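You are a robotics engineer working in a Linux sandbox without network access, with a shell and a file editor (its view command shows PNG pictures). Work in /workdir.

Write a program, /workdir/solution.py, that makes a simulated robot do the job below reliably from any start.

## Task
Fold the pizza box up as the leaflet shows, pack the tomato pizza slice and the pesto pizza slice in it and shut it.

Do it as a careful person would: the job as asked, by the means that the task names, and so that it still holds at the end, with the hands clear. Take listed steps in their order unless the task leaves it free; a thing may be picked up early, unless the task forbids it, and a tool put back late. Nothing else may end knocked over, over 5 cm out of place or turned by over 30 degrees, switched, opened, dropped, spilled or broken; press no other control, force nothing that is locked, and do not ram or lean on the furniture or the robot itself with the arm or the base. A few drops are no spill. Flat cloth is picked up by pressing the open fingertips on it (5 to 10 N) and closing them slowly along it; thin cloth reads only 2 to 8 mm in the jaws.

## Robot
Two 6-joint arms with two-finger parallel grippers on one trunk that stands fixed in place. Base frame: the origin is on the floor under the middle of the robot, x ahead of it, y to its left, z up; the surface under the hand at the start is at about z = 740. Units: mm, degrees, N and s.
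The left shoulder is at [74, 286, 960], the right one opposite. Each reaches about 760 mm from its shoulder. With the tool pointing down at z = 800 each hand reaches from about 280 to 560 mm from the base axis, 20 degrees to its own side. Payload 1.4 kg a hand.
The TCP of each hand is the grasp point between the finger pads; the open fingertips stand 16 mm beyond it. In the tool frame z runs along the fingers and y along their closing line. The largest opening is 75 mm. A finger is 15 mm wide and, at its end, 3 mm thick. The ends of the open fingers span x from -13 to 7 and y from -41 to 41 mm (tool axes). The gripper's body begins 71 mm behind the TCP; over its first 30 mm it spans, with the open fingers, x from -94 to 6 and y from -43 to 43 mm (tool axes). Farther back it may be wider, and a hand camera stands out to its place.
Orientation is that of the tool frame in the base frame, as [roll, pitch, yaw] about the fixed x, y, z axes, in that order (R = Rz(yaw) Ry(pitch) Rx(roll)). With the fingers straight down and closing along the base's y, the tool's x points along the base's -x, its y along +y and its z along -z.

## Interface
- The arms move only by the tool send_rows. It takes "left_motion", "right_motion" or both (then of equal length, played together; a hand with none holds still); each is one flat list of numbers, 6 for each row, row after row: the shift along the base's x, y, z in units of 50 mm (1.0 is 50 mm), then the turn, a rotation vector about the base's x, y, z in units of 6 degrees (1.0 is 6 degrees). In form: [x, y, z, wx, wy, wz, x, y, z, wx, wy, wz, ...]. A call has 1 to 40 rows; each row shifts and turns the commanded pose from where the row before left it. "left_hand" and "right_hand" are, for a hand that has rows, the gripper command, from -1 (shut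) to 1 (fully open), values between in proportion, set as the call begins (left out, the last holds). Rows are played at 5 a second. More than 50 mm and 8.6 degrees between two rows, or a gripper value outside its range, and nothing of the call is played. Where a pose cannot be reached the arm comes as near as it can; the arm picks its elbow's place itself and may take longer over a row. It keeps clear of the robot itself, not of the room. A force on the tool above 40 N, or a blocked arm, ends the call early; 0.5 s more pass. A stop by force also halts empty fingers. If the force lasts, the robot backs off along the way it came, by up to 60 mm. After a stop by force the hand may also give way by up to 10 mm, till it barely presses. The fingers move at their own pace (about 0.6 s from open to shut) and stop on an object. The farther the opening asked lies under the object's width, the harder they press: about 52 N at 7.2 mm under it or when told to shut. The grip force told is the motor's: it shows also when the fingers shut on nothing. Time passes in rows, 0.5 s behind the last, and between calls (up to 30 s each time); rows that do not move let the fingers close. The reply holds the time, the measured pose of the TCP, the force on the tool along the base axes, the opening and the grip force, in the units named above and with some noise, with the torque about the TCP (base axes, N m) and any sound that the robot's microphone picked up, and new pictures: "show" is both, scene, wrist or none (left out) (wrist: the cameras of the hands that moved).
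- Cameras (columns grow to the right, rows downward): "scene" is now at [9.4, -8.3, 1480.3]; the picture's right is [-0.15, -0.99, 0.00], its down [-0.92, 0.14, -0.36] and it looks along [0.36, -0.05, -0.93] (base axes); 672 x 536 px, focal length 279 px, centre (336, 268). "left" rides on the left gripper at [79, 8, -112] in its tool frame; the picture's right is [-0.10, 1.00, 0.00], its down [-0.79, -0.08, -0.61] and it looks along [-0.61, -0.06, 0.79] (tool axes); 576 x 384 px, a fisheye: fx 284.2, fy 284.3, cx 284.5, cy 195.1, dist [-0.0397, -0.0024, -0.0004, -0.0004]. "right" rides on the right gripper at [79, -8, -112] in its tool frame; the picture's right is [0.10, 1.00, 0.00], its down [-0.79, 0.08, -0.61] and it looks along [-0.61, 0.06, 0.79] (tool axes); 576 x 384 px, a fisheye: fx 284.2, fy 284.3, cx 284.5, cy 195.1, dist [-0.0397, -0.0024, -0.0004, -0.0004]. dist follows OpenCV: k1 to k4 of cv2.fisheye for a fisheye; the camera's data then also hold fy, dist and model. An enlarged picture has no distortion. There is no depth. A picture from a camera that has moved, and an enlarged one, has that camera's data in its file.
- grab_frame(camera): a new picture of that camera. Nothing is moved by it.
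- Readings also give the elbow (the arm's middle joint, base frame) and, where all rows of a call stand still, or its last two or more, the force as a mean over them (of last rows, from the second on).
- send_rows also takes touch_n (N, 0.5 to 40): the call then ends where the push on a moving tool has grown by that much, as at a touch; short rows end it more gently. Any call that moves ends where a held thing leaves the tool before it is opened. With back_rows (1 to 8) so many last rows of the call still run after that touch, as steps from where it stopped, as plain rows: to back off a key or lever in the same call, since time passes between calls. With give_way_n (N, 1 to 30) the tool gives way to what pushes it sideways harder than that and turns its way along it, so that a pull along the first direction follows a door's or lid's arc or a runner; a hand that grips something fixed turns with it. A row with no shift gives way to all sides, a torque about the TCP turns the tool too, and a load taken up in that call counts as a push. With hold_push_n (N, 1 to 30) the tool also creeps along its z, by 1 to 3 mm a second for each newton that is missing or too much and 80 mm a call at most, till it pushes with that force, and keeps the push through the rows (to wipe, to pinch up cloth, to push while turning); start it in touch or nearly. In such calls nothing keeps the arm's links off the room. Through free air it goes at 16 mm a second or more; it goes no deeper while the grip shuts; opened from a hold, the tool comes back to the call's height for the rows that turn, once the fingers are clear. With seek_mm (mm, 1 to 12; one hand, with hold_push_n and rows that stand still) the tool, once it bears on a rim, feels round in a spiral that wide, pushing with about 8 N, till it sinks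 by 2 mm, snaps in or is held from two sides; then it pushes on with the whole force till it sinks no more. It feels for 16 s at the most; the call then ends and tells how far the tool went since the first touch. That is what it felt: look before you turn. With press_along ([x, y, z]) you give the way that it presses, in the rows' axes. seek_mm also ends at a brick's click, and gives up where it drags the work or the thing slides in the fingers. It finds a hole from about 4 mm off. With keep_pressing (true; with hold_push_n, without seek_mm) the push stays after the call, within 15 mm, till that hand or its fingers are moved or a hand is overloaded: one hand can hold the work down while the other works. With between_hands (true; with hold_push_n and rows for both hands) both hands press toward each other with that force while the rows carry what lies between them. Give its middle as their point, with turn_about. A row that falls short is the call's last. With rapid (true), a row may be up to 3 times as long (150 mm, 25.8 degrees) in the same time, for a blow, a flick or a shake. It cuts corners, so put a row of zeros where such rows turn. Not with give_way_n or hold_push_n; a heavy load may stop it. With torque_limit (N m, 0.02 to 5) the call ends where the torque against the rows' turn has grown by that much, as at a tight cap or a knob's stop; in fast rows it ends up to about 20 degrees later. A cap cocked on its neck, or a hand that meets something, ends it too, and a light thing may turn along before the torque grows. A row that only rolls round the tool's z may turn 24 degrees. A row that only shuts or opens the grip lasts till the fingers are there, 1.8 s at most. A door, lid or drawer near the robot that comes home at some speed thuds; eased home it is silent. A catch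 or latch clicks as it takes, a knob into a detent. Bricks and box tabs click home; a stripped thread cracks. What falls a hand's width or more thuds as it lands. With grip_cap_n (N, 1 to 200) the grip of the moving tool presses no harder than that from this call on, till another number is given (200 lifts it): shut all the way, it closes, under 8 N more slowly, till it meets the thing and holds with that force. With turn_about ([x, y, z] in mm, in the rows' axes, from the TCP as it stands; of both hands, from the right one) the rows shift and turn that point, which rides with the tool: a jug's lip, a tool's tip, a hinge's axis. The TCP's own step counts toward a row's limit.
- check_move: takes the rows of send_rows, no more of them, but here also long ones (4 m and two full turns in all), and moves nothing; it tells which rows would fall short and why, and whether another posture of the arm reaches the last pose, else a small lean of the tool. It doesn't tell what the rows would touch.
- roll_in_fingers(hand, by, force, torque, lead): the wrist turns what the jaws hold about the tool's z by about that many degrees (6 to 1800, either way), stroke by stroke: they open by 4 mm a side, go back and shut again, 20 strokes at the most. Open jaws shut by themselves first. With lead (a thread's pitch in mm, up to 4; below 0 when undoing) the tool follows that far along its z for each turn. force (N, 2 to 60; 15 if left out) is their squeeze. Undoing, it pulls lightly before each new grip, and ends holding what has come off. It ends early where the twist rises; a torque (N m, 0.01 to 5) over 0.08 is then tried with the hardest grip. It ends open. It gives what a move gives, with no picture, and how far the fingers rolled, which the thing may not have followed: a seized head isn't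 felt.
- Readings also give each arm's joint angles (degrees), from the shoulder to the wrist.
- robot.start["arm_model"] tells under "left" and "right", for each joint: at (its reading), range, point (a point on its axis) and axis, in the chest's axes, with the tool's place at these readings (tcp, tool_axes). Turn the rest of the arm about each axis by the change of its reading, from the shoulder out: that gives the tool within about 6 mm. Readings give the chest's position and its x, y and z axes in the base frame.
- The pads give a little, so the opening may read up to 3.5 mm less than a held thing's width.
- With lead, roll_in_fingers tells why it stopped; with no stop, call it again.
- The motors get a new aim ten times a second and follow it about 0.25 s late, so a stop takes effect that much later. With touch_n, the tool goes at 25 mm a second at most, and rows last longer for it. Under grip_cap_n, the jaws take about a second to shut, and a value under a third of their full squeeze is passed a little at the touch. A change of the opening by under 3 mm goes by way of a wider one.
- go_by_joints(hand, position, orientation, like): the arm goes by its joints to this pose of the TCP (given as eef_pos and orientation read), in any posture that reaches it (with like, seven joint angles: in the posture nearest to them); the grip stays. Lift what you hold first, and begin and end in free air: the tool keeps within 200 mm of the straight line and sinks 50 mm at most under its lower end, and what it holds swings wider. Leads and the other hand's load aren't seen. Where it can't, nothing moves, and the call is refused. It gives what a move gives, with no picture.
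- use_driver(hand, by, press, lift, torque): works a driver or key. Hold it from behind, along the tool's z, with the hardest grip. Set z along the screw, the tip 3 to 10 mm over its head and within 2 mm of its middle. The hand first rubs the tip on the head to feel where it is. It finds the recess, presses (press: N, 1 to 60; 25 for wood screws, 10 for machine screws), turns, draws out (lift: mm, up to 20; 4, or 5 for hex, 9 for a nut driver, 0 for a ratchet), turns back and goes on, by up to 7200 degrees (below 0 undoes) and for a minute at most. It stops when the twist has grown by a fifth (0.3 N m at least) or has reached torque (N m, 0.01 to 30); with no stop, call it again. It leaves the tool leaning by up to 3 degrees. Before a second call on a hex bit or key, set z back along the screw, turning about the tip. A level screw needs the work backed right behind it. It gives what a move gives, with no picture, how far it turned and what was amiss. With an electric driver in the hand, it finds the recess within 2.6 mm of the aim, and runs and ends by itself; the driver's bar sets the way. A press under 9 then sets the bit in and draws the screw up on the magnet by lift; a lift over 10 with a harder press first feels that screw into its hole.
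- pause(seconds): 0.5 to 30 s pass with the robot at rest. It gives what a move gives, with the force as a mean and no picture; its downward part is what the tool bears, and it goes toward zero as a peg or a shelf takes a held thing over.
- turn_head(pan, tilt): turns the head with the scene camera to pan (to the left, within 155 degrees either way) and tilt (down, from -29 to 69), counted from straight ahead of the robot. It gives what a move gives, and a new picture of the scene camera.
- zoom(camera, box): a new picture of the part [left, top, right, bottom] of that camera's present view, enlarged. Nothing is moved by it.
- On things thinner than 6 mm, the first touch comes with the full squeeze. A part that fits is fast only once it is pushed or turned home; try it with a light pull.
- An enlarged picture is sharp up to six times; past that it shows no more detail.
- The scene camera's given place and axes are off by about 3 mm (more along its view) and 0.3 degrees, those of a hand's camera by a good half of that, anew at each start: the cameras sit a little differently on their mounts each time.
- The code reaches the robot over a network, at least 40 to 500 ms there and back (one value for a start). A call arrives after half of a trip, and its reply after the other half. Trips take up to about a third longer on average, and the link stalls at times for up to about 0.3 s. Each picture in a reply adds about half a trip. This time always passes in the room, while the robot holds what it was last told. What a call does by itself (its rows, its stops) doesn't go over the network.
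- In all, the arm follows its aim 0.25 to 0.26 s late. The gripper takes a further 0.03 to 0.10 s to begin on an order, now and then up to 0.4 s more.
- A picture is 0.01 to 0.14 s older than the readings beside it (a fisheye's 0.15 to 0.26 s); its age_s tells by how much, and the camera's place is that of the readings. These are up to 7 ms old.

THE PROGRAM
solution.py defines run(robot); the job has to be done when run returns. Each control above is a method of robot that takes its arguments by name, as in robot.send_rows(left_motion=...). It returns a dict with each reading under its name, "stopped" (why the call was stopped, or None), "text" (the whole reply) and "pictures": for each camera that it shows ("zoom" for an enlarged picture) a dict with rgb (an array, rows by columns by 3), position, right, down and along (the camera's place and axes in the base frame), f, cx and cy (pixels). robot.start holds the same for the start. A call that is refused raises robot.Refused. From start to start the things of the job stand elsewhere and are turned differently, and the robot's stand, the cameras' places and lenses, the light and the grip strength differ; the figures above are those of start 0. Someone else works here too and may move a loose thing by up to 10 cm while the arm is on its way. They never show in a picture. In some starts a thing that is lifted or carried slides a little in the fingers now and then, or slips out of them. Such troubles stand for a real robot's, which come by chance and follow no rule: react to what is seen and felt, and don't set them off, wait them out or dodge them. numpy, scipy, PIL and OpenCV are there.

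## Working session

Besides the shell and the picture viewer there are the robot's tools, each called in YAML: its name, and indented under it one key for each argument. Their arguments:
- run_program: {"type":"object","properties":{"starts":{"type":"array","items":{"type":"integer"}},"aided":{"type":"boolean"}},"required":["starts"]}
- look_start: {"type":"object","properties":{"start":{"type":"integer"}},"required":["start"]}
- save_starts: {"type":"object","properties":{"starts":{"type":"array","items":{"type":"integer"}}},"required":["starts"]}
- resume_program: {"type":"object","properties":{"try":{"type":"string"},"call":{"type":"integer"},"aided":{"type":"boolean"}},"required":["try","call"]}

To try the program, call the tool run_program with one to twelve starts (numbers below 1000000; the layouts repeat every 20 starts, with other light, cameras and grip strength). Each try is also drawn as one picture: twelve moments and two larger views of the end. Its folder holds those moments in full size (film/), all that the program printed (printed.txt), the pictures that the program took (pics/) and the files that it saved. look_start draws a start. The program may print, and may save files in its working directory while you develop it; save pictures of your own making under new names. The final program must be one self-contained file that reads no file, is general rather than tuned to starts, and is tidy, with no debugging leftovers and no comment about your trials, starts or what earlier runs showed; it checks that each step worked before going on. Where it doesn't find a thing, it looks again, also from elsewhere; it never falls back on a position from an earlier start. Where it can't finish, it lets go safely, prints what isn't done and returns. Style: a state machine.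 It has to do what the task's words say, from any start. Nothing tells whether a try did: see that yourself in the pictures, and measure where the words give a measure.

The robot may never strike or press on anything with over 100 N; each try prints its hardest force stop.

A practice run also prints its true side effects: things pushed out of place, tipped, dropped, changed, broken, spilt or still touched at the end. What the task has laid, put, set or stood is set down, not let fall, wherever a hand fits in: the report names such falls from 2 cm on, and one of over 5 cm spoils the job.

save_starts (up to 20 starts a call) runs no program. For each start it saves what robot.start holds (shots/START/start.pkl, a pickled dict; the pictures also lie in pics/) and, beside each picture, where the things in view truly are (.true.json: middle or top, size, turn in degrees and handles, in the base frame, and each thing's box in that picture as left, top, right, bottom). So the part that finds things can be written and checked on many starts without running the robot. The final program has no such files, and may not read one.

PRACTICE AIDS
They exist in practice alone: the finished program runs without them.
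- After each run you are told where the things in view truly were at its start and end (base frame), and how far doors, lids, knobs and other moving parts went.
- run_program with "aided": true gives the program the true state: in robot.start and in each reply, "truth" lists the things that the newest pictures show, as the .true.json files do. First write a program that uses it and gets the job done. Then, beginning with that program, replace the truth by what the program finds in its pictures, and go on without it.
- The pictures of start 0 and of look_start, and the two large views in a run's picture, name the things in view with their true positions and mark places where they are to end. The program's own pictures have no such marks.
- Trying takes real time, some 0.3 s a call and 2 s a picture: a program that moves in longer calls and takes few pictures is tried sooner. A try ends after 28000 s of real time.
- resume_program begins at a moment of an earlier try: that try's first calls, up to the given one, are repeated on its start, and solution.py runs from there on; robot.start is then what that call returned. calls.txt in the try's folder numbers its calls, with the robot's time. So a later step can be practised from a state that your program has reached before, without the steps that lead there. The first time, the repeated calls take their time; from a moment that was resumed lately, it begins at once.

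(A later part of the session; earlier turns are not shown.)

```bash
cd /workdir; cat src/i_lid.py src/j_pack.py src/k_job.py
```

```text
# --------------------------------------------------------------------------- the lid

LID = 163.2
LID_GUESSES = [dict(back=back, lid=lid, flap=flap) for back, lid, flap in ((88, 91, 88), (78, 85, 60), (53, 54, 48))]


def on_lid(back, lid, along, depth):
    """A point along the lid from its crease, and some depth toward its inside."""
    return vec(0, 86.6 + 37.1 * cos(back) + along * cos(back + lid) - depth * sin(back + lid),
               HALF + 37.1 * sin(back) + along * sin(back + lid) + depth * cos(back + lid))


def behind_edge(back, gap=0):
    """Open jaws with the front finger behind the far edge of the lid, still flat with the back wall."""
    axes, forward = down(0, 12), vec(0, -cos(12), sin(12))
    return Pose(axes, on_lid(back, 0, LID, -HALF) + axes @ Z * 25 - forward * (7 + gap + OPEN / 2))


def on_top(back, lid, along, press=2):
    """Open jaws with the front fingertip on the outside of the lid."""
    slope, axes, forward = 180 - back - lid, down(0, 22), vec(0, -cos(22), sin(22))
    tip = on_lid(back, lid, along, -HALF - 3 * max(0, sin(slope - 22)))
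    return Pose(axes, tip - forward * OPEN / 2, vec(0, -sin(slope), -cos(slope)) * press, axes.T @ forward * OPEN / 2)


def over_back(y, z, lean, press=None):
    """Open jaws with the rear fingertip behind the back wall and the front one on the lid."""
    axes, forward = down(0, lean), vec(0, -cos(lean), sin(lean))
    return Pose(axes, vec(0, y, z) + forward * OPEN / 2, None if press is None else -Z * press,
                axes.T @ forward * OPEN / 2)


def before_front(y, z, press=None):
    return Pose(down(0, -30), vec(0, y, z), None if press is None else -Z * press)


class Closer(Folder):
    """Raises the back wall and shuts the lid."""

    def raise_back(self):
        """One hand holds the floor down; the other swings the lid up by its wing."""
        def holding(yaw, z, press=None):
            return Pose(down(yaw, -30), vec(25, 4, 3 + z), None if press is None else -Z * press)

        def pinching(back, depth=14):
            lid = min(5, 0.6 * back) if back > 45 else 0.1 * back
            return Pose(down(-90, 20 - 0.24 * (back + lid)), on_lid(back, lid, 122, depth) - 75.5 * X)

        start = max(0, self.belief.angle('back'))
        (_, yaw), _ = self.arrange({('right', yaw): [holding(yaw, 0, 17), holding(yaw, 55)] for yaw in (0, 180)},
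                                   {('left',): [pinching(back) for back in (0, 45, 88)]}, leeway=25)
        self.park('left')
        self.approach('right', holding(yaw, 55), 0)
        self.press_down('right', self.belief.box, holding(yaw, 0), 17)
        self.approach('left', pinching(start, 55), 30)
        box, start = self.belief.box, max(0, self.belief.angle('back'))
        self.do('left', box, pinching(start, 40), pinching(start), step=10)
        self.do('left', box, pinching(start), width=0, still=2)
        self.do('left', box, *map(pinching, np.linspace(start, 88, 17)), cap=12, step=12, angle=4)
        self.pause(15)
        self.do('left', box, *map(pinching, (80, 70, 60, 53)), step=12, angle=4)
        here = self.here('left')
        self.do('left', HOME, here, width=30, cap=200)
        self.do('left', HOME, drawn_back(here, 70))
        self.belief.expect('back', 37, 16)
        self.belief.unsettle(['lid', 'wing-'], 5)
        self.belief.loosen(PLACE, [5, 5, 2, 0])
        self.lift_off('right', 70)
        self.look('left', self.move(show='wrist', left=[]))
        if self.belief.angle('back') < 25:
            raise Trouble('the back wall does not stay up')

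    def lower_lid(self):
        """The left hand swings the lid down against the right one, which stands before the box."""
        back, lid = self.belief.angle('back'), self.belief.angle('lid')
        fresh = lid < 25
        start = behind_edge(back, 22) if fresh else placed(flat(0, 30, 0), on_top(back, lid, 80))._replace(push=None)
        self.arrange({('right',): [before_front(-91, HALF, 12), before_front(-112, 52), before_front(-64, 44)]},
                     {('left',): [over_back(88, 22, 20, 18), over_back(97, 21, 28), on_top(90, 2, 130),
                                  raised(start, 75), start]}, leeway=25)
        self.park('left')
        self.approach('right', before_front(-112, 55), 0, self.belief.box.t[2] + 70)
        self.do('right', self.belief.box, before_front(-102, 7), before_front(-91, 0.5), step=10)
        self.do('right', self.belief.box, before_front(-91, HALF, 12), step=6)
        self.approach('left', raised(start, 75), OPEN, self.floor() + 20)
        box = self.belief.box
        self.do('left', box, start, step=15)
        if fresh:
            self.do('left', box, *map(behind_edge, np.linspace(back, 75, 5)), step=12, angle=3)
            way = [(90, 2, 130), (90, 10, 90)] + [(90, angle, 64) for angle in (20, 30, 40, 50, 60, 70, 76)]
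        else:
            way = np.linspace((back, lid, 80), (90, 76, 64), 7)
        self.do('left', box, *(on_top(*point) for point in way), step=10, angle=3)

    def tuck_flap(self):
        """The right hand pushes the flap in behind the front wall as the left presses the lid home."""
        box = self.belief.box
        self.reach(box, left=[over_back(97, 21, 28)])
        self.reach(box, left=[over_back(89, 21, 28)])
        self.do('right', box, before_front(-100, 6), before_front(-112, 30), before_front(-112, 51), step=8)
        self.reach(box, right=[before_front(-104, 51)])
        self.reach(box, left=[over_back(88, 21, 28)], right=[before_front(-85, 49), before_front(-64, 45)])
        for lean, press in ((23, 6), (20, 12), (20, 18)):
            self.reach(box, 1, left=[over_back(88, 22, lean, press)], right=[before_front(-64, 44)])
        self.do('right', box, *(before_front(y, z, 0) for y, z in ((-75, 45), (-88, 48), (-100, 56))), step=1.5)
        self.reach(box, 1, left=[over_back(88, 22, 18, 10)], right=[before_front(-112, 70)])
        self.reach(box, 1, left=[over_back(88, 22, 13, 8)])
        self.pause(20)
        self.lift_off('right', 40)
        self.arms['left'].trim = np.zeros(6)
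        clear = placed(flat(0, 8, 0, 4), self.here('left', box))
        self.do('left', box, clear, step=3)
        self.do('left', box, raised(clear, 20), step=5)
        self.do('left', box, placed(flat(0, 40, 0, 50), clear), placed(flat(0, 100, 0, 110), clear))
        self.belief.loosen(PLACE, [8, 8, 2, 0])

    def check_lid(self):
        """Looks whether the lid stays down with its front edge at the front wall."""
        reply = self.move(still=15, show='wrist', left=[])
        self.belief.finished.discard('flap')
        self.belief.decide('left', Picture(reply['pictures']['left']), LID_GUESSES)
        self.look('left', reply)
        _, y, z = on_lid(self.belief.angle('back'), self.belief.angle('lid'), LID, 0)
        if y > -62 or z > 56:
            raise Trouble('the lid has not stayed shut')

# --------------------------------------------------------------------------- packing

SLICE_CORNERS = np.array([(x, y, 0) for x in (-62.5, 62.5) for y in (-26, 26)])
BOARD_HEIGHT, CARRY_HEIGHT, SLICE_GRIP = 12, 50, 12


class Hold(namedtuple('Hold', 'hand flip pitch heading')):
    """Jaws across the middle of a slice, and the way the slice is to lie in the box."""

    def at(self, height):
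        """The hand's pose in the slice's frame."""
        return Pose(turn(Y, self.pitch) @ down(self.flip), vec(-3, 0, height + 6 * abs(sin(self.pitch))))


HOLDS = [Hold(hand, flip, pitch, heading) for pitch in (0, -12, 12, -24, 24, -36, 36) for hand in HANDS[::-1]
         for flip in (0, 180) for heading in (-90, 90) if pitch * heading < 1500]


class Packer(Closer):
    """Finds the slices and lays them side by side in the box."""

    def __init__(self, robot):
        super().__init__(robot)
        self.slices, self.boxed = {}, set()

    def note_slice(self, kind, place):
        """Keeps a slice's place: in the box frame if it is in the box, with which it then moves."""
        inside = self.belief.box.inverse() * place
        self.boxed = self.boxed | {kind} if np.abs(inside.t[:2]).max() < 70 else self.boxed - {kind}
        self.slices[kind] = inside if kind in self.boxed else place

    def place(self, kind):
        return self.belief.box * self.slices[kind] if kind in self.boxed else self.slices[kind]

    def sight(self, kind, name, picture, guess, radius, **options):
        return find_slice(kind, picture, self.belief.camera(name, picture, self.belief.x)[0], guess, radius, **options)

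    def find_slices(self):
        self.slices = {}
        middle = flat(430, -50, 0, self.belief.box.t[2] + BOARD_HEIGHT)
        for name, picture in self.views(zoom=True):
            for kind in set(SLICES) - set(self.slices):
                found = self.sight(kind, name, picture, middle, 420)
                if found:
                    self.note_slice(kind, found)
            if len(self.slices) == len(SLICES):
                return
        raise Trouble('a slice is not found')

    def empty(self):
        return not self.boxed

    def packed(self, kind):
        """Whether a slice lies in its own half of the box, clear of the lid's wings and flap."""
        x, y, _ = (self.belief.box.inverse() * self.place(kind))(SLICE_CORNERS).T
        x = x * np.sign(x.mean())
        return x.min() > 2 and x.max() < 72 and y.min() > -70 and y.max() < 77

    def follow_slice(self, kind, hand, reply, radius):
        """Takes a slice's place from a hand's picture. Returns how far off it was expected."""
        guess = self.place(kind)
        level = self.belief.box.t[2] + (2 * HALF if kind in self.boxed else BOARD_HEIGHT)
        guess = Frame(guess.R, vec(*guess.t[:2], level))
        found = self.sight(kind, hand, Picture(reply['pictures'][hand]), guess, radius)
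        if found is None:
            raise Trouble('the %s slice is not where it was' % kind)
        self.note_slice(kind, found)
        return apart(guess, found)

    def slot(self, kind, hold):
        """A slice's place in the box frame: the half away from the other slice."""
        other, = set(SLICES) - {kind}
        side = -1 if self.belief.box.inverse()(self.place(other).t)[0] > 0 else 1
        return flat(36 * side, 2, hold.heading, 2 * HALF)

    def carry_way(self, start, end):
        """Poses of a hand on a low way from over one place to over another."""
        height = self.belief.box.t[2] + CARRY_HEIGHT
        return [Pose(R, vec(*t[:2], max(height, t[2]))) for R, t in (between(start, end, i / 4) for i in range(5))]

    def choose_hold(self, kind):
        """The hand and posture that reach both the slice and its slot."""
        def picking(hold):
            box = self.belief.box
            poses = [placed(self.place(kind), hold.at(height)) for height in (2, 70)]
            way = self.carry_way(poses[0], placed(box * self.slot(kind, hold), hold.at(2)))
            rolls = [self.arms[hold.hand].chain.inverse(pose)[0][5] for pose in way]
            ease = min(self.ease(hold.hand, pose, ~FINGERS) for pose in poses + way[1:3])
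            return min(ease, GOOD) if np.abs(np.diff(rolls)).max() < 90 else -99

        eases = {hold: picking(hold) for hold in HOLDS}
        bar = max(0, max(eases.values()) - 2)
        role = {hold: [placed(self.slot(kind, hold), hold.at(height)) for height in (2, 70)]
                for hold in HOLDS if eases[hold] >= bar}
        if not role:
            raise Trouble('the %s slice is out of reach' % kind)
        return self.arrange(role, leeway=math.inf)

    def hover_over(self, kind):
        """Brings a hand over a slice, following it if it has been moved."""
        for _ in range(4):
            hold = self.choose_hold(kind)
            reply = self.travel(hold.hand, placed(self.place(kind), hold.at(70)), self.floor(),
                                width=66 if kind in self.boxed else OPEN, cap=200, still=2, show='wrist')
            if kind in self.boxed:
                self.look(hold.hand, reply)
            if self.follow_slice(kind, hold.hand, reply, 130) < 45:
                return hold
        raise Trouble('the %s slice keeps moving' % kind)

    def check_grip(self, kind, hand):
        if not 42 < self.arms[hand].width < 60:
            self.held = None
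            raise Trouble('the %s slice is not in the fingers' % kind)

    def pick(self, kind, hold):
        hand, level = hold.hand, self.belief.box.t[2]
        self.follow_slice(kind, hand, self.do(hand, self.place(kind), hold.at(30), step=12, still=2, show='wrist'), 25)
        site = self.place(kind)
        self.reach(site, 2, **{hand: [hold.at(24)]})
        self.do(hand, site, hold.at(level - site.t[2]), step=4)
        site = Frame(site.R, site.t + Z * np.clip(self.here(hand, site).t[2] - hold.at(0).t[2], -BOARD_HEIGHT, 25))
        self.arms[hand].trim = np.zeros(6)
        self.do(hand, site, hold.at(2.5), step=6)
        self.do(hand, site, hold.at(2.5), width=0, cap=SLICE_GRIP, still=7)
        self.held = hand, self.here(hand)
        self.check_grip(kind, hand)

    def lay_in(self, kind, hold):
        hand, grip = hold.hand, Frame(*hold.at(2)[:2])

        def over_slot(height):
            return raised(placed(self.belief.box * self.slot(kind, hold), Pose(*grip)), height)

        way = self.carry_way(self.here(hand), over_slot(0))
        self.do(hand, HOME, way[0], step=8)
        self.check_grip(kind, hand)
        for _ in range(3):
            reply = self.do(hand, HOME, *way[1:], step=16, angle=5, still=2, show='wrist')
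            self.check_grip(kind, hand)
            box, tool = self.belief.box, self.belief.tool(hand)
            found = self.sight(kind, hand, Picture(reply['pictures'][hand]), tool * grip.inverse(), 30, yaws=[0])
            if found:
                grip = Frame(grip.R, vec(found.inverse()(tool.t)[0], *grip.t[1:]))
            self.look(hand, reply)
            if apart(box, self.belief.box) < 20:
                break
            way = self.carry_way(self.here(hand), over_slot(0))
        self.reach(HOME, 2, **{hand: [over_slot(CARRY_HEIGHT - 5)]})
        self.check_grip(kind, hand)
        self.do(hand, HOME, over_slot(12), step=8)
        if self.here(hand).t[2] > over_slot(19).t[2] and self.arms[hand].pushing()[2] < -3:
            raise Trouble('the place for the %s slice is not free' % kind)
        self.held = hand, over_slot(0)
        self.note_slice(kind, self.belief.box * self.slot(kind, hold))
        self.set_down()

    def set_down(self):
        """Lowers the slice in the fingers to where it was last meant to lie, and lets go."""
        (hand, pose), self.held = self.held, None
        if np.linalg.norm((self.here(hand).t - pose.t)[:2]) > 15:
            self.do(hand, HOME, *self.carry_way(self.here(hand), pose), step=16, angle=5)
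        self.do(hand, HOME, raised(pose, -6), step=4)
        self.do(hand, HOME, self.here(hand), width=62, cap=200, still=2)
        self.lift_off(hand, 70)

    def pack(self, kind):
        """Looks at a slice and packs it, until it is seen to lie packed."""
        for _ in range(4):
            hold = self.hover_over(kind)
            if self.packed(kind):
                return
            self.pick(kind, hold)
            self.lay_in(kind, hold)
        raise Trouble('the %s slice does not lie well in the box' % kind)
# --------------------------------------------------------------------------- the job

SIDES = ('side-', 'side+')
EARS = ('back ear-', 'back ear+', 'front ear-', 'front ear+')
State = namedtuple('State', 'words creases')
STATES = {
    'side_walls': State('the side walls are not up', SIDES),
    'ears': State('the ears are not folded in', EARS),
    'front_wall': State('the front wall is not rolled in with its tabs home', ('front', 'top', 'inner')),
    'lid_edges': State('the wings and the flap of the lid are not folded', ('wing-', 'wing+', 'flap')),
    'back_wall': State('the back wall is not up', ('back', 'lid')),
    'packing': State('the slices are not both packed', ()),
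    'shut': State('the lid is not shut', ('back', 'lid')),
}


class Job(Packer):
    """The state machine. Each state does one step, checks it and returns the next state."""

    def run(self):
        self.pending, state, setbacks = 'side_walls', 'survey', Counter()
        while state != 'done':
            self.pending = state if state in STATES else self.pending
            try:
                state = getattr(self, state)()
            except (Trouble, self.robot.Refused) as trouble:
                print('%s: %s' % (state, trouble))
                setbacks[self.pending] += 1
                if state == 'give_up':
                    break
                state = 'recover' if setbacks[self.pending] <= 6 else 'give_up'

    def let_go(self):
        if self.held:
            self.set_down()
        for hand, arm in sorted(self.arms.items(), key=lambda item: -item[1].pushing()[2]):
            if self.here(hand).t[2] < self.floor() + 15:
                arm.trim = np.zeros(6)
                self.do(hand, HOME, self.feasible(hand, self.here(hand)), step=6)
                self.do(hand, HOME, width=arm.width + 14, cap=200, still=2)
                for height in (12, 48):
                    if arm.squeeze > 2 or self.pending == 'front_wall':
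                        self.do(hand, HOME, width=max(66, arm.width + 14), still=2)
                    self.lift_off(hand, height)

    def recover(self):
        self.let_go()
        self.belief.unsettle(STATES[self.pending].creases, 20)
        self.belief.loosen(PLACE, [15, 15, 5, 0])
        return 'survey'

    def give_up(self):
        names = list(STATES)
        print('Not done: %s.' % '; '.join(STATES[name].words for name in names[names.index(self.pending):]))
        self.let_go()
        return 'done'

    def survey(self):
        scene = None
        for name, picture in self.views():
            scene = picture if name == 'scene' else scene
            if self.room and self.belief.update(name, picture) or self.belief.find(name, picture, HANDY):
                self.belief.room = Room(self.belief, scene)
                return 'calibrate'
        raise Trouble('the box is not found')

    def calibrate(self):
        for hand in HANDS[::-1]:
            self.park(*set(HANDS) - {hand})
            self.belief.update(hand, self.overlook(hand, self.belief.box(50 * Y)))
        return self.pending

    def side_walls(self):
        for name in sorted(SIDES, key=lambda side: -self.choose(self.belief.box, self.stroke_role(side))[0]):
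            self.fold(name, wanted=94, least=88, goal=160, hold=20)
        return 'ears'

    def ears(self):
        for name in EARS:
            if name not in self.belief.finished:
                self.fold_ear(name)
        return 'front_wall'

    def front_wall(self):
        if self.belief.angle('front') < 10:
            self.fold('top', wanted=20, least=14)
        if self.front_in():
            self.press_front(*self.arrange(pressing_role(HANDS[::-1], (0, -10, 10))))
        else:
            self.roll_front()
        return 'lid_edges'

    def lid_edges(self):
        for name in ('wing-', 'wing+'):
            self.fold(name, wanted=96, least=89, goal=162, hold=8)
        self.fold('flap', wanted=57, least=49, goal=105)
        return 'back_wall'

    def back_wall(self):
        self.raise_back()
        return 'packing'

    def packing(self):
        self.find_slices()
        first, second = sorted(SLICES, key=lambda kind: kind not in self.boxed)
        for kind in (first, second, first):
            self.pack(kind)
        return 'shut'

    def shut(self):
        self.lower_lid()
        self.tuck_flap()
        self.check_lid()
        self.park(*HANDS)
        return 'done'


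def run(robot):
    Job(robot).run()
```

```bash
cd /workdir; cat src/d_sight.py
```

```text
# --------------------------------------------------------------------------- seeing


class Picture:
    """A picture with its lens and the place that the readings give for its camera."""

    def __init__(self, data):
        self.data = data
        self.frame = Frame(np.array([data['right'], data['down'], data['along']]).T,
                           np.array(data['position']))
        self.rgb = cv2.GaussianBlur(data['rgb'].astype(np.float32), (0, 0), 0.8)
        self.size = vec(*self.rgb.shape[1::-1])
        self.focal = vec(data['f'], data.get('fy', data['f']))
        self.centre = vec(data['cx'], data['cy'])
        self.fisheye = data.get('model') == 'fisheye'

    def stretch(self, angle):
        return 1 + sum(k * angle ** (2 * i + 2) for i, k in enumerate(self.data['dist']))

    def project(self, points):
        """Pixels of points given in the camera's frame."""
        if not self.fisheye:
            return points[..., :2] / np.maximum(points[..., 2:], 1) * self.focal + self.centre
        radius = np.linalg.norm(points[..., :2], axis=-1, keepdims=True) + 1e-9
        angle = np.arctan2(radius, points[..., 2:])
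        return points[..., :2] / radius * angle * self.stretch(angle) * self.focal + self.centre

    def rays(self, pixels):
        flat_ = (pixels - self.centre) / self.focal
        if not self.fisheye:
            return unit(np.concatenate([flat_, np.ones_like(flat_[..., :1])], -1))
        radius = np.linalg.norm(flat_, axis=-1, keepdims=True) + 1e-9
        angle = radius
        for _ in range(4):
            angle = radius / self.stretch(angle)
        return np.concatenate([flat_ / radius * np.sin(angle), np.cos(angle)], -1)

    def shows(self, pixels, border=3):
        return ((pixels > border) & (pixels < self.size - 1 - border)).all(-1)

    def sample(self, pixels):
        """Colours at pixels; black outside the picture."""
        grid = pixels.reshape(len(pixels), -1, 2).astype(np.float32)
        colours = cv2.remap(self.rgb, grid, None, cv2.INTER_LINEAR, borderValue=0)
        return colours.reshape(pixels.shape[:-1] + (3,))


def image_normals(view, points, along, outward):
    """Pixels of edge points, and the unit normals of the edges there, pointing outward."""
    pixels = view(points)
    normals = unit((view(points + 0.3 * along) - pixels)[:, ::-1] * (1, -1))
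    side = np.sign(((view(points + 0.3 * outward) - pixels) * normals).sum(1))
    return pixels, normals * side[:, None]


def find_lens_shift(picture, tool, width):
    """How far a hand's camera sits from its given place, from the outline of the fingers."""
    rows = []
    for side in (-1, 1):
        for f in np.linspace(0.05, 1, 10):
            rows.append([(6, side * (width / 2 + 3 + 4.1 * f), -1 - 23 * f), (0, side * 0.18, -1), side * Y])
            rows.append([(-6 - 16 * f, side * (width / 2 + 0.2 - 0.45 * f), -1 - 23 * f), (-0.7, 0, -1), -side * Y])
        rows += [[(6, side * (width / 2 + y), -0.2), Y, Z] for y in (1.2, 1.5, 1.8)]
    points, along, outward = np.array(rows, float).transpose(1, 0, 2)
    to_camera = picture.frame.inverse() * tool
    shift = np.zeros(3)
    for reach in (12, 6, 3, 2):
        def view(p):
            return picture.project(to_camera(p - shift))
        pixels, normals = image_normals(view, points, along, outward)
        steps = np.arange(-reach - 1, reach + 1.1, 0.25)
        light = picture.sample(pixels[:, None] + normals[:, None] * steps[:, None]).mean(2)
        rise = (light[:, 8:] - light[:, :-8]) * (light[:, :-8] < 90)
        peak = rise.max(1)
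        near = np.abs(np.arange(rise.shape[1]) - rise.argmax(1)[:, None]) < 8
        mass = np.maximum(rise - 0.6 * peak[:, None], 0) * near
        offset = mass @ steps[4:-4] / (mass.sum(1) + 1e-9)
        slope = np.stack([((view(points - 0.1 * v) - pixels) * normals).sum(1) * 10 for v in np.eye(3)], 1)
        change = np.zeros(3)
        for i in range(5):
            weight = (peak > 10) / (1 + ((offset - slope @ change) / max(0.4, reach / 3 / (1 + i))) ** 2)
            change = np.linalg.solve(slope.T @ (slope * weight[:, None]) + 0.02 * np.eye(3),
                                     slope.T @ (weight * offset) - 0.02 * shift)
        shift = shift + change
    return shift


def chroma(colours):
    """Log ratios of red to green and of green to blue, which shade does not change."""
    return -np.diff(np.log(colours + 8), axis=-1)


def redness(colours):
    return chroma(colours[..., :2])[..., 0]


def table_chroma(picture):
    """The green of the table in a picture."""
    colours = picture.rgb[::4, ::4].reshape(-1, 3)
    red, green = chroma(colours[colours.max(1) > 70]).T
    chosen = (green - red > 0.12) & (red < 0.02) & (green > -0.05) & (green < 0.3)
    return vec(np.median(red[chosen]), np.median(green[chosen])) if chosen.sum() > 100 else vec(-0.1, 0.12)


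class Palette:
    """Tells card from table in one camera's pictures, by the ratio of red to green."""

    def __init__(self, picture):
        self.table = float(table_chroma(picture)[0])
        self.card = self.table + 0.3

    def learn(self, colours):
        """Takes the two hues from colours of which most are card or table."""
        hues = redness(colours[colours.max(-1) > 70])
        card, table = self.card, self.table
        for _ in range(4):
            parts = [hues[np.abs(hues - hue) < (card - table) / 2] for hue in (card, table)]
            if min(map(len, parts)) < 40:
                return
            card, table = map(np.median, parts)
        if card - table > 0.2:
            self.card, self.table = float(card), float(table)

    def level(self, colours):
        """1 for the card's hue, -1 for the table's."""
        return (2 * redness(colours) - self.card - self.table) / (self.card - self.table)

    def classes(self, colours):
        """1 for card, -1 for table, 0 for anything else."""
        level, lit = self.level(colours), colours.max(-1) > 50
        return lit * (((level > 0.35) & (level < 3)).astype(int) - ((level < -0.5) & (level > -2.2)))


class Fit(namedtuple('Fit', 'x P index agree judged')):
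    def good(self, share):
        return self.agree.sum() >= max(30, share * self.judged.sum())


FAR, NEAR = (36, 22, 12, 6, 3, 3), (14, 8, 4, 3)
PLACE, ANGLES = slice(0, 4), slice(4, 18)
OFFSETS = {'left': slice(18, 27), 'right': slice(27, 36), 'scene': slice(36, 42)}


class Belief:
    """Kalman estimate of the box's place, its crease angles and each camera's errors."""

    def __init__(self, arms, pictures):
        self.arms, self.room, self.finished = arms, None, set()
        self.x = np.r_[0, 0, 0, 740, np.zeros(38)]
        self.P = np.diag(np.r_[300, 300, 90, 1, [0.3] * 14, [0] * 18, [3] * 3, [0.3] * 3] ** 2)
        for hand, arm in arms.items():
            self.x[OFFSETS[hand]], self.P[OFFSETS[hand], OFFSETS[hand]] = arm.chain.usual_errors()
        self.palettes = {name: Palette(pictures[name]) for name in OFFSETS}

    @property
    def box(self):
        return flat(*self.x[PLACE])

    def angle(self, name):
        return self.x[4 + CREASES.index(name)]

    def doubt(self, name):
        k = 4 + CREASES.index(name)
        return math.sqrt(self.P[k, k])

    def expect(self, name, angle, doubt):
        """Forget what was known of a crease and start from a guess."""
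        k = 4 + CREASES.index(name)
        self.P[k], self.P[:, k] = 0, 0
        self.x[k], self.P[k, k] = angle, doubt ** 2

    def finish(self, name, angle=None):
        """Takes a crease to be folded for good."""
        self.expect(name, self.angle(name) if angle is None else angle, 1.5)
        self.finished.add(name)

    def loosen(self, part, doubts):
        self.P[part, part] += np.eye(part.stop - part.start) * np.square(doubts)

    def unsettle(self, names, doubt):
        self.loosen(ANGLES, [doubt * (name in names and name not in self.finished) for name in CREASES])

    def panel(self, name):
        return panel_frames(self.x[ANGLES])[NAMES.index(name)]

    def edges(self):
        """Points along the panels' edges, in the box frame."""
        R, t = (np.array(part)[PATTERN.owner] for part in zip(*panel_frames(self.x[ANGLES])))
        return np.einsum('nij,nj->ni', R, PATTERN.points) + t

    def chain(self, hand):
        return self.arms[hand].chain.corrected(self.x[OFFSETS[hand]])

    def tool(self, hand):
        return self.chain(hand).forward(self.arms[hand].links())[0]

    def camera(self, name, picture, x):
        """The camera's true frame, and its twist (turn, shift at the origin) per unit of error."""
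        errors = x[OFFSETS[name]]
        if name == 'scene':
            frame = Frame(turn_matrix(errors[3:]) @ picture.frame.R, picture.frame.t + errors[:3])
            turns = np.r_[np.zeros((3, 3)), np.radians(np.eye(3))]
            return frame, turns, np.r_[np.eye(3), np.cross(frame.t, turns[3:])]
        arm = self.arms[name]
        tool, axes, points = arm.chain.corrected(errors).forward(arm.links())
        mount = arm.reading.inverse() * picture.frame
        turns = np.r_[np.radians(axes), np.zeros((3, 3))]
        return tool * Frame(mount.R, mount.t + arm.lens_shift), turns, np.r_[np.cross(points, turns[:6]), np.eye(3)]

    def over_table(self, eye, rays):
        """Which rays end on the bare table."""
        ground = eye + rays * (self.x[3] - eye[2]) / np.minimum(rays[:, 2:], -1e-6)
        return self.room.bare(ground) if self.room else np.ones(len(rays), bool)

    def outline(self, name, picture, x):
        """The model's edge points that the camera sees, in the box frame, and what lies behind."""
        frames = panel_frames(x[ANGLES])
        to_camera = self.camera(name, picture, x)[0].inverse() * flat(*x[PLACE])
        eye = to_camera.inverse().t
        R, t = (np.array(part)[PATTERN.owner] for part in zip(*frames))
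        local = np.einsum('nji,nj->ni', R, eye - t) - PATTERN.points
        facing = (local * PATTERN.outward).sum(1) > 0
        own = PATTERN.points + Z * (HALF * np.sign(local[:, 2]) * np.where(facing, -1, 1))[:, None]
        points = np.einsum('nij,nj->ni', R, own) + t
        seen = to_camera(points)
        k = np.flatnonzero(picture.shows(picture.project(seen)) & (seen[:, 2] > 20))
        points, rays = points[k], points[k] - eye
        along, outward = (np.einsum('nij,nj->ni', R[k], v[k]) for v in (PATTERN.along, PATTERN.outward))
        aside = unit(np.cross(rays, along))
        aside *= np.sign((aside * outward).sum(1))[:, None]
        distance = np.linalg.norm(rays, axis=1)
        beside = [rays + d * aside for d in (-0.7, 1, 1 + 5 * distance[:, None] / picture.focal[0])]
        reach, _ = PATTERN.cast(frames, eye, np.concatenate(beside), np.tile(PATTERN.owner[k], 3))
        gap = (reach.reshape(3, -1) - 1) * distance
        keep = (gap[0] > -2) & (gap[1:].min(0) > 8)
        on_table = np.isinf(gap[1:]).all(0)
        keep &= on_table | np.isfinite(gap[1:]).all(0)
        return k[keep], own[k][keep], along[keep], aside[keep], facing[k][keep], on_table[keep]

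    def linearise(self, name, picture, x, index, own, normals):
        """Where edge points fall along their image normals, and its slope to the state."""
        frames, box = panel_frames(x[ANGLES]), flat(*x[PLACE])
        camera, turns, shifts = self.camera(name, picture, x)
        owner = PATTERN.owner[index]
        R, t = (np.array(part)[owner] for part in zip(*frames))
        points = box(np.einsum('nij,nj->ni', R, own) + t)
        to_camera = camera.inverse()

        def across(p):
            return (picture.project(to_camera(p)) * normals).sum(1)

        value = across(points)
        pull = np.stack([across(points + 0.1 * v) - value for v in np.eye(3)], 1) * 10
        moment = np.cross(points, pull)
        slope = np.zeros((len(points), len(x)))
        slope[:, [0, 1, 3]] = pull
        slope[:, 2] = np.radians(np.cross(points - box.t, pull)[:, 2])
        hinges = [(box * f, PANELS[c]) for f, c in zip(frames[1:], CREASES)]
        axes = np.radians([f.R @ p.axis for f, p in hinges])
        pivots = np.array([f(p.hinge) for f, p in hinges])
        slope[:, ANGLES] = (moment @ axes.T + pull @ np.cross(pivots, axes).T) * PATTERN.carries[owner]
        slope[:, OFFSETS[name]] = -(moment @ turns.T + pull @ shifts.T)
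        return value, slope, points

    def find_edges(self, name, picture, pixels, normals, reach):
        """Where card gives way to table along each normal: offset, found, and judgeable."""
        palette = self.palettes[name]
        steps = np.arange(-reach - 3, reach + 3.1, 0.5)
        colours = picture.sample(pixels[:, None] + normals[:, None] * steps[:, None])
        palette.learn(colours[:, [0, -1]])
        kind = palette.classes(colours)
        tint = colours[..., 0] - colours[..., 1] * math.exp((palette.card + palette.table) / 2)
        drop = tint[:, 4:-8] - tint[:, 8:-4]
        score = drop * ((kind[:, :-12] == 1) & (kind[:, 12:] == -1))
        best = np.clip((score / (1 + (steps[6:-6] / reach) ** 2)).argmax(1), 1, score.shape[1] - 2)
        before, peak, after = (drop[np.arange(len(best)), best + d] for d in (-1, 0, 1))
        fine = np.clip(0.5 * (before - after) / np.minimum(before - 2 * peak + after, -1e-6), -1, 1)
        found = score[np.arange(len(best)), best] > 4
        return steps[6:-6][best] + 0.5 * fine, found, (kind[:, 0] != 0) & (kind[:, -1] != 0)

    def fit(self, name, picture, start=None, reaches=FAR):
        """Best state for a picture: the state, its covariance, and which edge points agree."""
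        x = (self.x if start is None else start).copy()
        prior = np.linalg.inv(self.P)
        for reach in reaches:
            index, own, along, aside, facing, on_table = self.outline(name, picture, x)
            index, own, along, aside, facing = (v[on_table] for v in (index, own, along, aside, facing))
            if len(index) < 10:
                return Fit(self.x, self.P, index, np.zeros(len(index), bool), np.zeros(len(index), bool))
            box, to_camera = flat(*x[PLACE]), self.camera(name, picture, x)[0].inverse()
            points = self.linearise(name, picture, x, index, own, np.zeros(2))[2]
            pixels, normals = image_normals(lambda p: picture.project(to_camera(p)), points,
                                            along @ box.R.T, aside @ box.R.T)
            offset, found, judged = self.find_edges(name, picture, pixels, normals, reach)
            goal = (pixels * normals).sum(1) + offset
            for i in range(3):
                value, slope, _ = self.linearise(name, picture, x, index, own, normals)
                miss, spread = goal - value, max(0.7, reach / 4 / (1 + i / 2))
                weight = found * np.where(facing, 0.1, 0.3) / (spread * (1 + (miss / spread) ** 2)) ** 2
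                information = slope.T @ (slope * weight[:, None]) + prior
                x = x + np.linalg.solve(information, slope.T @ (weight * miss) - prior @ (x - self.x))
        agree = found & (np.abs(miss) < 1.5)
        eye = to_camera.inverse().t
        return Fit(x, np.linalg.inv(information), index, agree, judged & self.over_table(eye, points - eye) | agree)

    def search(self, name, picture, radius, turns):
        """The state with the box moved to where its silhouette best matches the picture."""
        cell, x = 2.5, self.x.copy()
        camera, box = self.camera(name, picture, x)[0], self.box

        def grid(half):
            steps = np.arange(-round(half / cell), round(half / cell) + 1) * cell
            return np.stack([*np.meshgrid(steps, steps + 70), np.full((len(steps),) * 2, HALF)], -1)

        seen = camera.inverse()(box(grid(300 + radius)))
        kind = self.palettes[name].classes(picture.sample(picture.project(seen))) * (seen[..., 2] > 20)
        kind, points, eye = kind.astype(np.float32), grid(300), box.inverse()(camera.t)
        which = PATTERN.cast(panel_frames(x[ANGLES]), eye, points.reshape(-1, 3) - eye)[1]
        shape = (which >= 0).reshape(points.shape[:2]).astype(np.float32)
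        band = np.ones((11, 11), np.uint8)
        template = 2 * shape - 0.8 * cv2.erode(shape, band) - cv2.dilate(shape, band)
        middle, best = (len(shape) - 1) / 2, (-np.inf,)
        for yaw in turns:
            spin = cv2.getRotationMatrix2D((middle, middle), -float(yaw), 1)
            turned = cv2.warpAffine(template, spin, template.shape)
            score = (3 * cv2.matchTemplate(kind, turned, cv2.TM_CCORR)
                     - cv2.matchTemplate(np.abs(kind), np.abs(turned), cv2.TM_CCORR))
            _, peak, _, where = cv2.minMaxLoc(score)
            best = max(best, (peak, yaw, where))
        moved = box * flat(*(np.array(best[2]) - (len(score) - 1) / 2) * cell, 0) * swing(70 * Y, Z, best[1])
        x[:3] = *moved.t[:2], x[2] + best[1]
        return x

    def mismatch(self, name, picture, x):
        """How many sampled pixels show card where the state has table, or the reverse."""
        pixels = np.stack(np.meshgrid(*(np.arange(2, size - 2, 4.0) for size in picture.size)), -1).reshape(-1, 2)
        kind = self.palettes[name].classes(picture.sample(pixels[None])[0])
        camera, box = self.camera(name, picture, x)[0], flat(*x[PLACE])
        rays = picture.rays(pixels) @ camera.R.T
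        used = (kind != 0) & self.over_table(camera.t, rays)
        which = PATTERN.cast(panel_frames(x[ANGLES]), box.inverse()(camera.t), rays[used] @ box.R)[1]
        return int(((which >= 0) != (kind[used] > 0)).sum())

    def decide(self, name, picture, guesses):
        """Starts from the one of several guesses at some creases that best matches a picture."""
        def misfit(guess):
            x = self.x.copy()
            x[[ANGLES.start + CREASES.index(crease) for crease in guess]] = list(guess.values())
            return self.mismatch(name, picture, x)

        for crease, angle in min(guesses, key=misfit).items():
            self.expect(crease, angle, 8)

    def settle(self, name, picture, fit):
        """Tries other angles for each crease that is in doubt, with the box left or moved to suit."""
        def misfit(x):
            return self.mismatch(name, picture, x)

        for k, crease in enumerate(CREASES, ANGLES.start):
            if self.doubt(crease) > 15:
                starts = [np.where(np.arange(len(fit.x)) == k, angle, fit.x) for angle in range(-30 * ('ear' in crease), 121, 10)]
                starts = [min(starts, key=misfit)] + [fit.x + fit.P[k] / fit.P[k, k] * change for change in (-25, 25)]
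                fit = min(fit, *(self.fit(name, picture, start, NEAR) for start in starts), key=lambda f: misfit(f.x))
        return fit

    def find(self, name, picture, middle):
        """Looks for the box all round a place, turned any way."""
        x, P = self.x.copy(), self.P.copy()
        self.x[:3] = middle
        self.x = self.search(name, picture, 260, range(-180, 180, 4))
        self.P[:3], self.P[:, :3] = 0, 0
        self.loosen(PLACE, [10, 10, 4, 0])
        fit = self.update(name, picture)
        if fit is None:
            self.x, self.P = x, P
        return fit

    def update(self, name, picture, share=0.65):
        """Takes in a picture. Returns the fit, or None if less than a share of the box's outline is found in it."""
        bent = [crease for crease in CREASES if abs(self.angle(crease)) > 3 and name != 'scene']
        self.unsettle(bent, 1.5)
        known = self.P.copy()
        fit = self.settle(name, picture, self.fit(name, picture))
        if not fit.good(0.88):
            self.unsettle(bent, 10)
            self.loosen(OFFSETS[name], 0.5)
            self.loosen(PLACE, [3, 3, 1, 0])
            fit = max(fit, self.fit(name, picture), key=lambda f: f.agree.sum() - 8 * (f is not fit))
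        if not fit.good(share):
            start = self.search(name, picture, 130, range(-36, 37, 3))
            fit = self.fit(name, picture, start, NEAR)
            if not fit.good(share) or (fit.x - self.x) @ np.linalg.solve(self.P, fit.x - self.x) > 30:
                self.loosen(PLACE, [60, 60, 20, 0])
                fit = self.fit(name, picture, start, NEAR)
            fit = self.settle(name, picture, fit)
        self.P = known
        if not fit.good(share):
            return None
        self.x, self.P = fit.x, fit.P
        return fit
```

```bash
cd /workdir; cat src/e_room.py src/e_slices.py; cat dev/extra.py; cat L V; cat /tmp/e1.py; cat dev/trace.py
```

```text
# --------------------------------------------------------------------------- the table top


def square(cells):
    return np.ones((cells, cells), np.uint8)


def morph(mask, operation, cells):
    return cv2.morphologyEx(mask.astype(np.uint8), operation, square(cells)) > 0


class Room:
    """The table's extent and the heights of what stands on it, from the scene camera."""
    CORNER, CELL, SHAPE = vec(100, -600), 5, (160, 280)
    LOW, TALL = 40, 280

    def __init__(self, belief, picture):
        self.level = belief.box.t[2]
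        cells = np.stack(np.meshgrid(*map(np.arange, self.SHAPE), indexing='ij'), -1)
        points = np.dstack([self.CORNER + cells * self.CELL, np.full(self.SHAPE, self.level)])
        camera = belief.camera('scene', picture, belief.x)[0]
        colours = picture.sample(picture.project(camera.inverse()(points)))
        tint = chroma(colours) - table_chroma(picture)
        eye = belief.box.inverse()(camera.t)
        rays = belief.box.inverse()(points.reshape(-1, 3)) - eye
        card = PATTERN.cast(panel_frames(belief.x[ANGLES]), eye, rays)[1].reshape(self.SHAPE) >= 0
        bare = morph(np.linalg.norm(tint, axis=-1) < 0.07, cv2.MORPH_OPEN, 3)
        dark = colours.max(-1) < 0.55 * np.median(colours.max(-1)[bare])
        dark = morph(morph(dark, cv2.MORPH_OPEN, 5), cv2.MORPH_DILATE, 3)
        _, parts, sizes, _ = cv2.connectedComponentsWithStats(bare.astype(np.uint8))
        bare &= sizes[parts, cv2.CC_STAT_AREA] > 1000
        table = cv2.fillConvexPoly(np.zeros(self.SHAPE, np.uint8),
                                   cv2.convexHull(np.argwhere(bare)[:, ::-1].astype(np.int32)), 1)
        self.inside = cv2.distanceTransform(table, cv2.DIST_L2, 3) * self.CELL
        bare |= morph(card, cv2.MORPH_DILATE, 5)
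        things = morph((table > 0) & ~bare & ~dark, cv2.MORPH_OPEN, 5)
        pale = things & (np.linalg.norm(tint, axis=-1) < 0.2)
        tall = morph(morph(pale, cv2.MORPH_OPEN, 3), cv2.MORPH_CLOSE, 21)
        tall = morph(morph(tall, cv2.MORPH_OPEN, 15), cv2.MORPH_DILATE, 15) & tall
        for row in range(self.SHAPE[0] // 4, 0, -1):
            things[row - 1] |= things[row] & ~bare[row - 1]
        rise = np.cumsum(np.maximum.accumulate(tall), 0) * self.CELL * 2.5
        heights = np.where(rise > 0, np.minimum(self.LOW + rise, self.TALL), things * self.LOW)
        self.heights = cv2.dilate(heights.astype(np.float32), square(5))

    def cells(self, points):
        index = np.round((points[..., :2] - self.CORNER) / self.CELL).astype(int)
        return tuple(np.moveaxis(np.clip(index, 0, np.array(self.SHAPE) - 1), -1, 0))

    def hits(self, points):
        """How many of the points lie in something that stands on the table."""
        heights = self.heights[self.cells(points)]
        return int(((heights > 0) & (points[..., 2] < self.level + heights)).sum())

    def bare(self, points):
        return (self.inside[self.cells(points)] > 5) & (self.heights[self.cells(points)] == 0)

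    def margin(self, box):
        """How far the middle of the box is from the table's edge."""
        return self.inside[self.cells(box.t)]
# --------------------------------------------------------------------------- finding the slices

SLICES = ('tomato', 'pesto')
TOPPING_HEIGHT = 14
LEAST_SCORE = {'tomato': 0.15, 'pesto': 0.25}


def topping_maps(colours, table):
    """How much each colour looks like tomato sauce, like greens and like crust."""
    red, green = np.moveaxis(chroma(colours) - table, -1, 0)
    lit = colours.max(-1) > 40
    sauce = np.minimum(red - green - 0.28, red - 0.47) / 0.12
    greens = np.minimum(green - red - 0.03, green - 0.15) / 0.1
    crust = np.minimum(red - 0.35, green - 0.28) / 0.06
    return [(np.clip(layer, 0, 1) * lit).astype(np.float32) for layer in (sauce, greens, crust)]


def slice_templates(cell, yaw):
    """The topping with a bare band round it, and the crust roll at the -x end."""
    steps = np.arange(-round(80 / cell), round(80 / cell) + 1) * cell
    x, y = np.moveaxis(np.stack(np.meshgrid(steps, steps), -1) @ turn(Z, yaw)[:2, :2], -1, 0)

    def patch(first, last, half):
        return np.clip(np.minimum(np.minimum(x - first, last - x), half - np.abs(y)) / cell + 0.5, 0, 1)

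    templates = 2 * patch(-40, 59, 22.5) - patch(-48, 67, 31), patch(-61, -43, 24)
    return [(template * cell ** 2 / 4500).astype(np.float32) for template in templates]


def find_slice(kind, picture, camera, guess, radius, yaws=range(0, 360, 6)):
    """The frame of a slice whose underside lies in the plane of a guessed frame, or None."""
    table = table_chroma(picture)

    def best_match(frame, radius, cell, yaws):
        steps = np.arange(-round((80 + radius) / cell), round((80 + radius) / cell) + 1) * cell
        points = np.stack([*np.meshgrid(steps, steps), np.full((len(steps),) * 2, TOPPING_HEIGHT)], -1)
        seen = camera.inverse()(frame(points))
        sauce, greens, crust = topping_maps(picture.sample(picture.project(seen)) * (seen[..., 2:] > 20), table)
        near_sauce = cv2.dilate(cv2.blur(sauce, (3, 3)), square(round(20 / cell)))
        topping = sauce + greens * near_sauce if kind == 'tomato' else greens * (1 - near_sauce)
        best = (-np.inf,)
        for yaw in yaws:
            inside, roll = slice_templates(cell, yaw)
            score = cv2.matchTemplate(topping, inside, cv2.TM_CCORR)
            _, peak, _, where = cv2.minMaxLoc(score * (1 + cv2.matchTemplate(crust, roll, cv2.TM_CCORR)))
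            best = max(best, (peak, yaw, where))
        return frame * flat(*(np.array(best[2]) - (len(score) - 1) / 2) * cell, best[1]), best[0]

    found, score = best_match(best_match(guess, radius, 3, yaws)[0], 6, 1, range(-5, 6))
    return found if score > LEAST_SCORE[kind] else None
def xtrial(s,name,mode,pitch=0,share=.9,press=22,cap=15,pull=3.5,level=False):
    role={g:[placed(s.crease(name),p) for p in (g.astride(-36,OPEN,0,0,vec(-3,0,-22)),g.astride(-36,OPEN,0,45))] for g in [Grasp('left',f,pitch) for f in (1,-1)]}
    ease,g=s.choose(s.belief.box,role)
    if ease<0: log(s.robot.n,'X',name,pitch,'no reach'); return
    hover=lambda h: placed(s.crease(name),g.astride(-36,OPEN,-2.95,h))
    s.approach('left',hover(45),OPEN); s.look('left',s.do('left',s.belief.box,hover(8),step=12,still=2,show='wrist'))
    site=s.belief.box*s.crease(name); arm=s.arms['left']; inner,roll=-36,-2.95; trim=np.zeros(3); out=[]
    def P(w,pr,sh,pl=pull): return g.astride(inner,w,roll,0,vec(-pl,0,-press*pr)+trim*pr,sh)
    def note(tag,full=True):
        T=site.inverse()*s.belief.tool('left'); y=T.R@Y*g.flip; x=T.R@X*g.flip
        tool,axes,points=arm.chain.forward(arm.q); tq=np.radians(arm.chain.inverse(arm.command)[0]-arm.q)*STIFFNESS
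        J=np.c_[np.cross(axes,tool.t-points)/1000,axes]; w=np.linalg.solve(J,tq); F,M=site.R.T@w[:3],site.R.T@w[3:]
        a=tangles(LAST['r']).get(name,-99)
        out.append('%s r%.1f%s w%.1f g%.0f a%.1f'%(tag,math.degrees(math.asin(y[2])),' p%.1f sh%.1f'%(math.degrees(math.asin(x[2])),M[1]*1000/F[2]/(arm.width/2)) if full else '',arm.width,arm.squeeze,a))
        return math.degrees(math.asin(y[2])),a
    s.do('left',site,g.astride(inner,OPEN,roll,3),g.astride(inner,OPEN,roll,-1),P(OPEN,.7,0 if level else .6,0),step=5)
    if level: roll=r-.5
    s.do('left',site,P(71,.85,min(share,.7),pull/2),width=58,cap=5,still=2,step=5)
    inner=max(inner,(site.inverse()*s.belief.tool('left'))(-g.flip*Y*arm.width/2)[0])
    pose=P(arm.width,.9,share-.05); s.do('left',site,pose,step=6)
    trim=np.clip((pose.push-site.R.T@arm.pushing())*(1,0,1),-4,4)
    s.do('left',site,P(arm.width,1,share),still=2,step=5,width=33,cap=cap); note('sq',False)
    r0=roll; share2=1.4
    for k,d in enumerate((4,6,8,10,11.5)):
        roll=r0+d
        if k==1 and mode in 'BCE':
            if mode=='C': press=27
            if mode=='E': pull=7
            cap={'B':22,'C':21,'E':20}[mode]
            s.do('left',site,g.astride(inner,arm.width,r0+4,0,vec(-pull,0,-press)+trim,1.4),cap=cap,still=1); note('T',False)
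        s.do('left',site,P(arm.width-.3,1,1.4,pull),cap=cap,angle=3,step=8); _,a=note('|',False)
        if arm.squeeze<3 or a>17: break
        if mode=='A' and k in(1,2): s.pause(15); note('P',False)
    ok=arm.squeeze>=3
    roll=r0; s.do('left',site,P(arm.width,.7,.6),angle=3,step=8)
    s.do('left',site,P(OPEN,.4,.6,0),P(OPEN,.2,.6,0),width=OPEN,cap=200,step=8)
    s.lift_off('left',14)
    if tangles(LAST['r']).get(name,0)>1.5:
        s.do('left',site,g.astride(-50,OPEN,0,12),g.astride(-50,OPEN,-2.3,0,-Z*16,0),step=6); s.pause(20); s.lift_off('left',14)
    log(s.robot.n,'X',name,tuple(g)[1:],mode,'OK ' if ok else 'BAD',' '.join(out))
    s.belief.loosen(PLACE,[10,10,3,0])
def xp(s):
    for name in ('wing+','wing-'):
        for mode in ('BCEA' if name=='wing+' else 'AECB'):
            try:
                goal=flat(345+21*(name=='wing-'),103,0,s.belief.box.t[2])
                for _ in range(2):
                    if apart(s.belief.box,goal)>30: s.shift_box(goal)
                s.park('right')
                xtrial(s,name,mode)
            except Trouble as e:
                log(s.robot.n,'X trouble',e); s.let_go()
    return 'done'
Job.side_walls=xp
# L run [from] [to]
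awk -v a=${2:-0} -v b=${3:-9999} '{n=($1=="NOTE")?$2:$1} n+0>=a&&n+0<=b' runs/$1/log.txt | grep -v "heard: a.*click" | sed "s/(the readings are.*//; s/; the commanded.*//; s/'//g; s/  */ /g; s/ stroke//" | cut -c1-${W:-150}
# V run from to [names to keep]
awk -v a=$2 -v b=$3 '/^[0-9]/{n=$1} n>=a&&n<=b' runs/$1/verb.txt | python3 -c "
import sys,re
keep='${4:-side}'.split(',')
for l in sys.stdin:
    l=re.sub(r'([a-z]+[+-]?)=(-?\d+) ?',lambda m:m[0] if any(m[1].startswith(k) for k in keep) else '',l.replace('Grasp(hand=','').replace('flip=','').replace('pitch=',''))
    print(re.sub(r' +',' ',re.sub(r':\d+ ',' ',l)).replace('[ ','[').rstrip()[:170])"
import re
def sub(f,a,b,n=1):
    p='/workdir/src/'+f; s=open(p).read(); assert s.count(a)>=1,(f,a); assert n==0 or s.count(a)==n,(f,a,s.count(a)); open(p,'w').write(s.replace(a,b))
# dev tracing
_take,_look,_arr,_stroke,_shift=Body.take,Body.look,Planner.arrange,Folder.stroke,Planner.shift_box
import sys as _sys
VERB=open('verb.txt','w'); LAST={}
def where():
    f=_sys._getframe(2); out=[]
    while f and len(out)<1:
        if f.f_code.co_name not in('take','send','move','do','reach','pause','look','approach','lift_off','park','tk','lk'): out.append('%s:%d'%(f.f_code.co_name,f.f_lineno))
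        f=f.f_back
    return out[0]
def tk(s,r):
    _take(s,r); LAST['r']=r if r.get('truth') else LAST.get('r',r); I=s.belief.box.inverse(); o=''
    for h,a in s.arms.items():
        t=I*s.belief.tool(h)
        if t.t[2]<205: o+=' %s%s w%.1f g%.0f F%s'%(h[0],t.t.round().astype(int),a.width,a.squeeze,(I.R@a.pushing()).round().astype(int))
    VERB.write('%d %s%s %s\n'%(s.robot.n,where(),o,tstr(r) if r.get('truth') else '')); VERB.flush(); return r
def diff(s):
    r=LAST['r']; b=truth(r).get('box')
    if not b: return ''
    return 'd(%.0f,%.0f,%.0f) '%tuple(s.belief.x[:3]-(b['centre'][:2]+[b['yaw']]))+' '.join('%s %d/%d'%(SH(n),round(s.belief.angle(n)),round(a)) for n,a in sorted(tangles(r).items()) if abs(a-s.belief.angle(n))>5)
_upd=Belief.update
def upd(B,name,pic,*a):
    pre=(B.x.copy(),B.P.copy(),freeze(B.palettes),freeze(B.arms)); f=_upd(B,name,pic,*a); n=JOB.robot.n
    pickle.dump((name,pre,LAST['r'].get('truth'),(pic.data['position'],pic.data.get('age_s',0)),dict(finished=set(B.finished))),open('look_%d.pkl'%n,'wb'))
    VERB.write('   LOOK %s %s %s\n'%(name,f and '%d/%d'%(f.agree.sum(),f.judged.sum()),diff(JOB))); return f
Belief.update=upd
def arr(s,*roles,**k):
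    t=time.time(); o=_arr(s,*roles,**k); VERB.write('   ARRANGE %s at %s %.1fs\n'%(o,s.belief.x[:3],time.time()-t)); LAST['o']=o; return o
def shift(s,goal):
    b=s.belief.x[:3].copy(); _shift(s,goal); log(s.robot.n,'shift',b.round().astype(int),'goal',goal.t[:2],round(bearing(*goal.R[:2,0])),'->',s.belief.x[:3].round().astype(int))
def strk(s,name,goal,hold,along):
    a=s.tilt(name); r=_stroke(s,name,goal,hold,along); T=tangles(LAST['r'])
    log(s.robot.n,'stroke',name,tuple(LAST['o']),'%d->%d'%(a,s.tilt(name)),'true',round(T.get(name,-99)),(round(T.get('inner',-99)) if name=='top' else ''),'bent %d'%goal if r else '',s.belief.x[:3].round().astype(int),diff(s)); return r
Body.take,Planner.arrange,Folder.stroke,Planner.shift_box=tk,arr,strk,shift
_sight,_pick,_lay=Packer.sight,Packer.pick,Packer.lay_in
def tsl(kind,inbox=False):
    T=truth(LAST['r']); t=T.get(kind+' pizza slice'); b=T.get('box')
    if not t: return ''
    F=flat(*t['centre'][:2],t['yaw'],t['foot_top_z'][0])
    if inbox and b: F=flat(*b['centre'][:2],b['yaw'],740).inverse()*F
    return 'true%s yaw %d tilt %d'%(F.t.round().astype(int),bearing(*F.R[:2,0]),t['tilt'])
def sight(s,kind,name,*a,**k):
    f=_sight(s,kind,name,*a,**k); VERB.write('   SIGHT %s %s %s %s\n'%(kind,name,f and '%s yaw %d'%(f.t.round().astype(int),bearing(*f.R[:2,0])),tsl(kind))); return f
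def lay(s,kind,hold):
    _lay(s,kind,hold); log(s.robot.n,'laid',kind,tuple(hold),tsl(kind,True))
Packer.sight,Packer.lay_in=sight,lay
def staged(name):
    f=getattr(Job,name)
    def g(s):
        if name in STATES:
            r=s.robot; s.robot=None; room=s.room; s.belief.room=None; pickle.dump((r.n,LAST['r'].get('time_s'),freeze(s),room and {k:(v.astype(np.uint16) if isinstance(v,np.ndarray) else v) for k,v in room.__dict__.items()}),open('cp_%s_%d.pkl'%(name,r.n),'wb')); s.robot=r; s.belief.room=room
        if name==STOP_AT: return 'done'
        try: r=f(s)
        except Exception as e:
            import traceback
            log(s.robot.n,'TROUBLE in',name,[x.name+':%d'%x.lineno for x in traceback.extract_tb(e.__traceback__) if x.name not in('g','do','move','send','arr','strk')][-3:],str(e)[:150]); raise
        log(s.robot.n,'==',name,'t=%d'%LAST['r'].get('time_s',0),tstr(LAST['r'],STATES[name].creases or ['top'] if name in STATES else ['xx']),diff(s)); return r
    setattr(Job,name,g)
for _n in list(STATES)+['survey','recover','calibrate']: staged(_n)
def run(robot):
    global JOB
    LAST['r']=robot.start
    if CHECKPOINT and robot.start['time_s']>5:
        import zlib
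        cps=pickle.loads(zlib.decompress(base64.b64decode(CHECKPOINT))); q=np.array(robot.start['left_joint angles'])[JOINTS]
        def far(c): return sum(np.abs(thaw(c[1][2]).arms[h].q-np.array(robot.start[h+'_joint angles'])[JOINTS]).sum() for h in HANDS)
        state,(n,t,st,room)=min(cps,key=far); JOB=thaw(st); JOB.robot=Spy(robot,n); JOB.__dict__.setdefault('boxed',set()); JOB.belief.arms=JOB.arms; JOB.belief.room=Room.__new__(Room); JOB.room.__dict__.update(room)
        JOB.survey=lambda:(JOB.__dict__.pop('survey'),state)[1]
    else: JOB=Job(Spy(robot))
    JOB.run()
```

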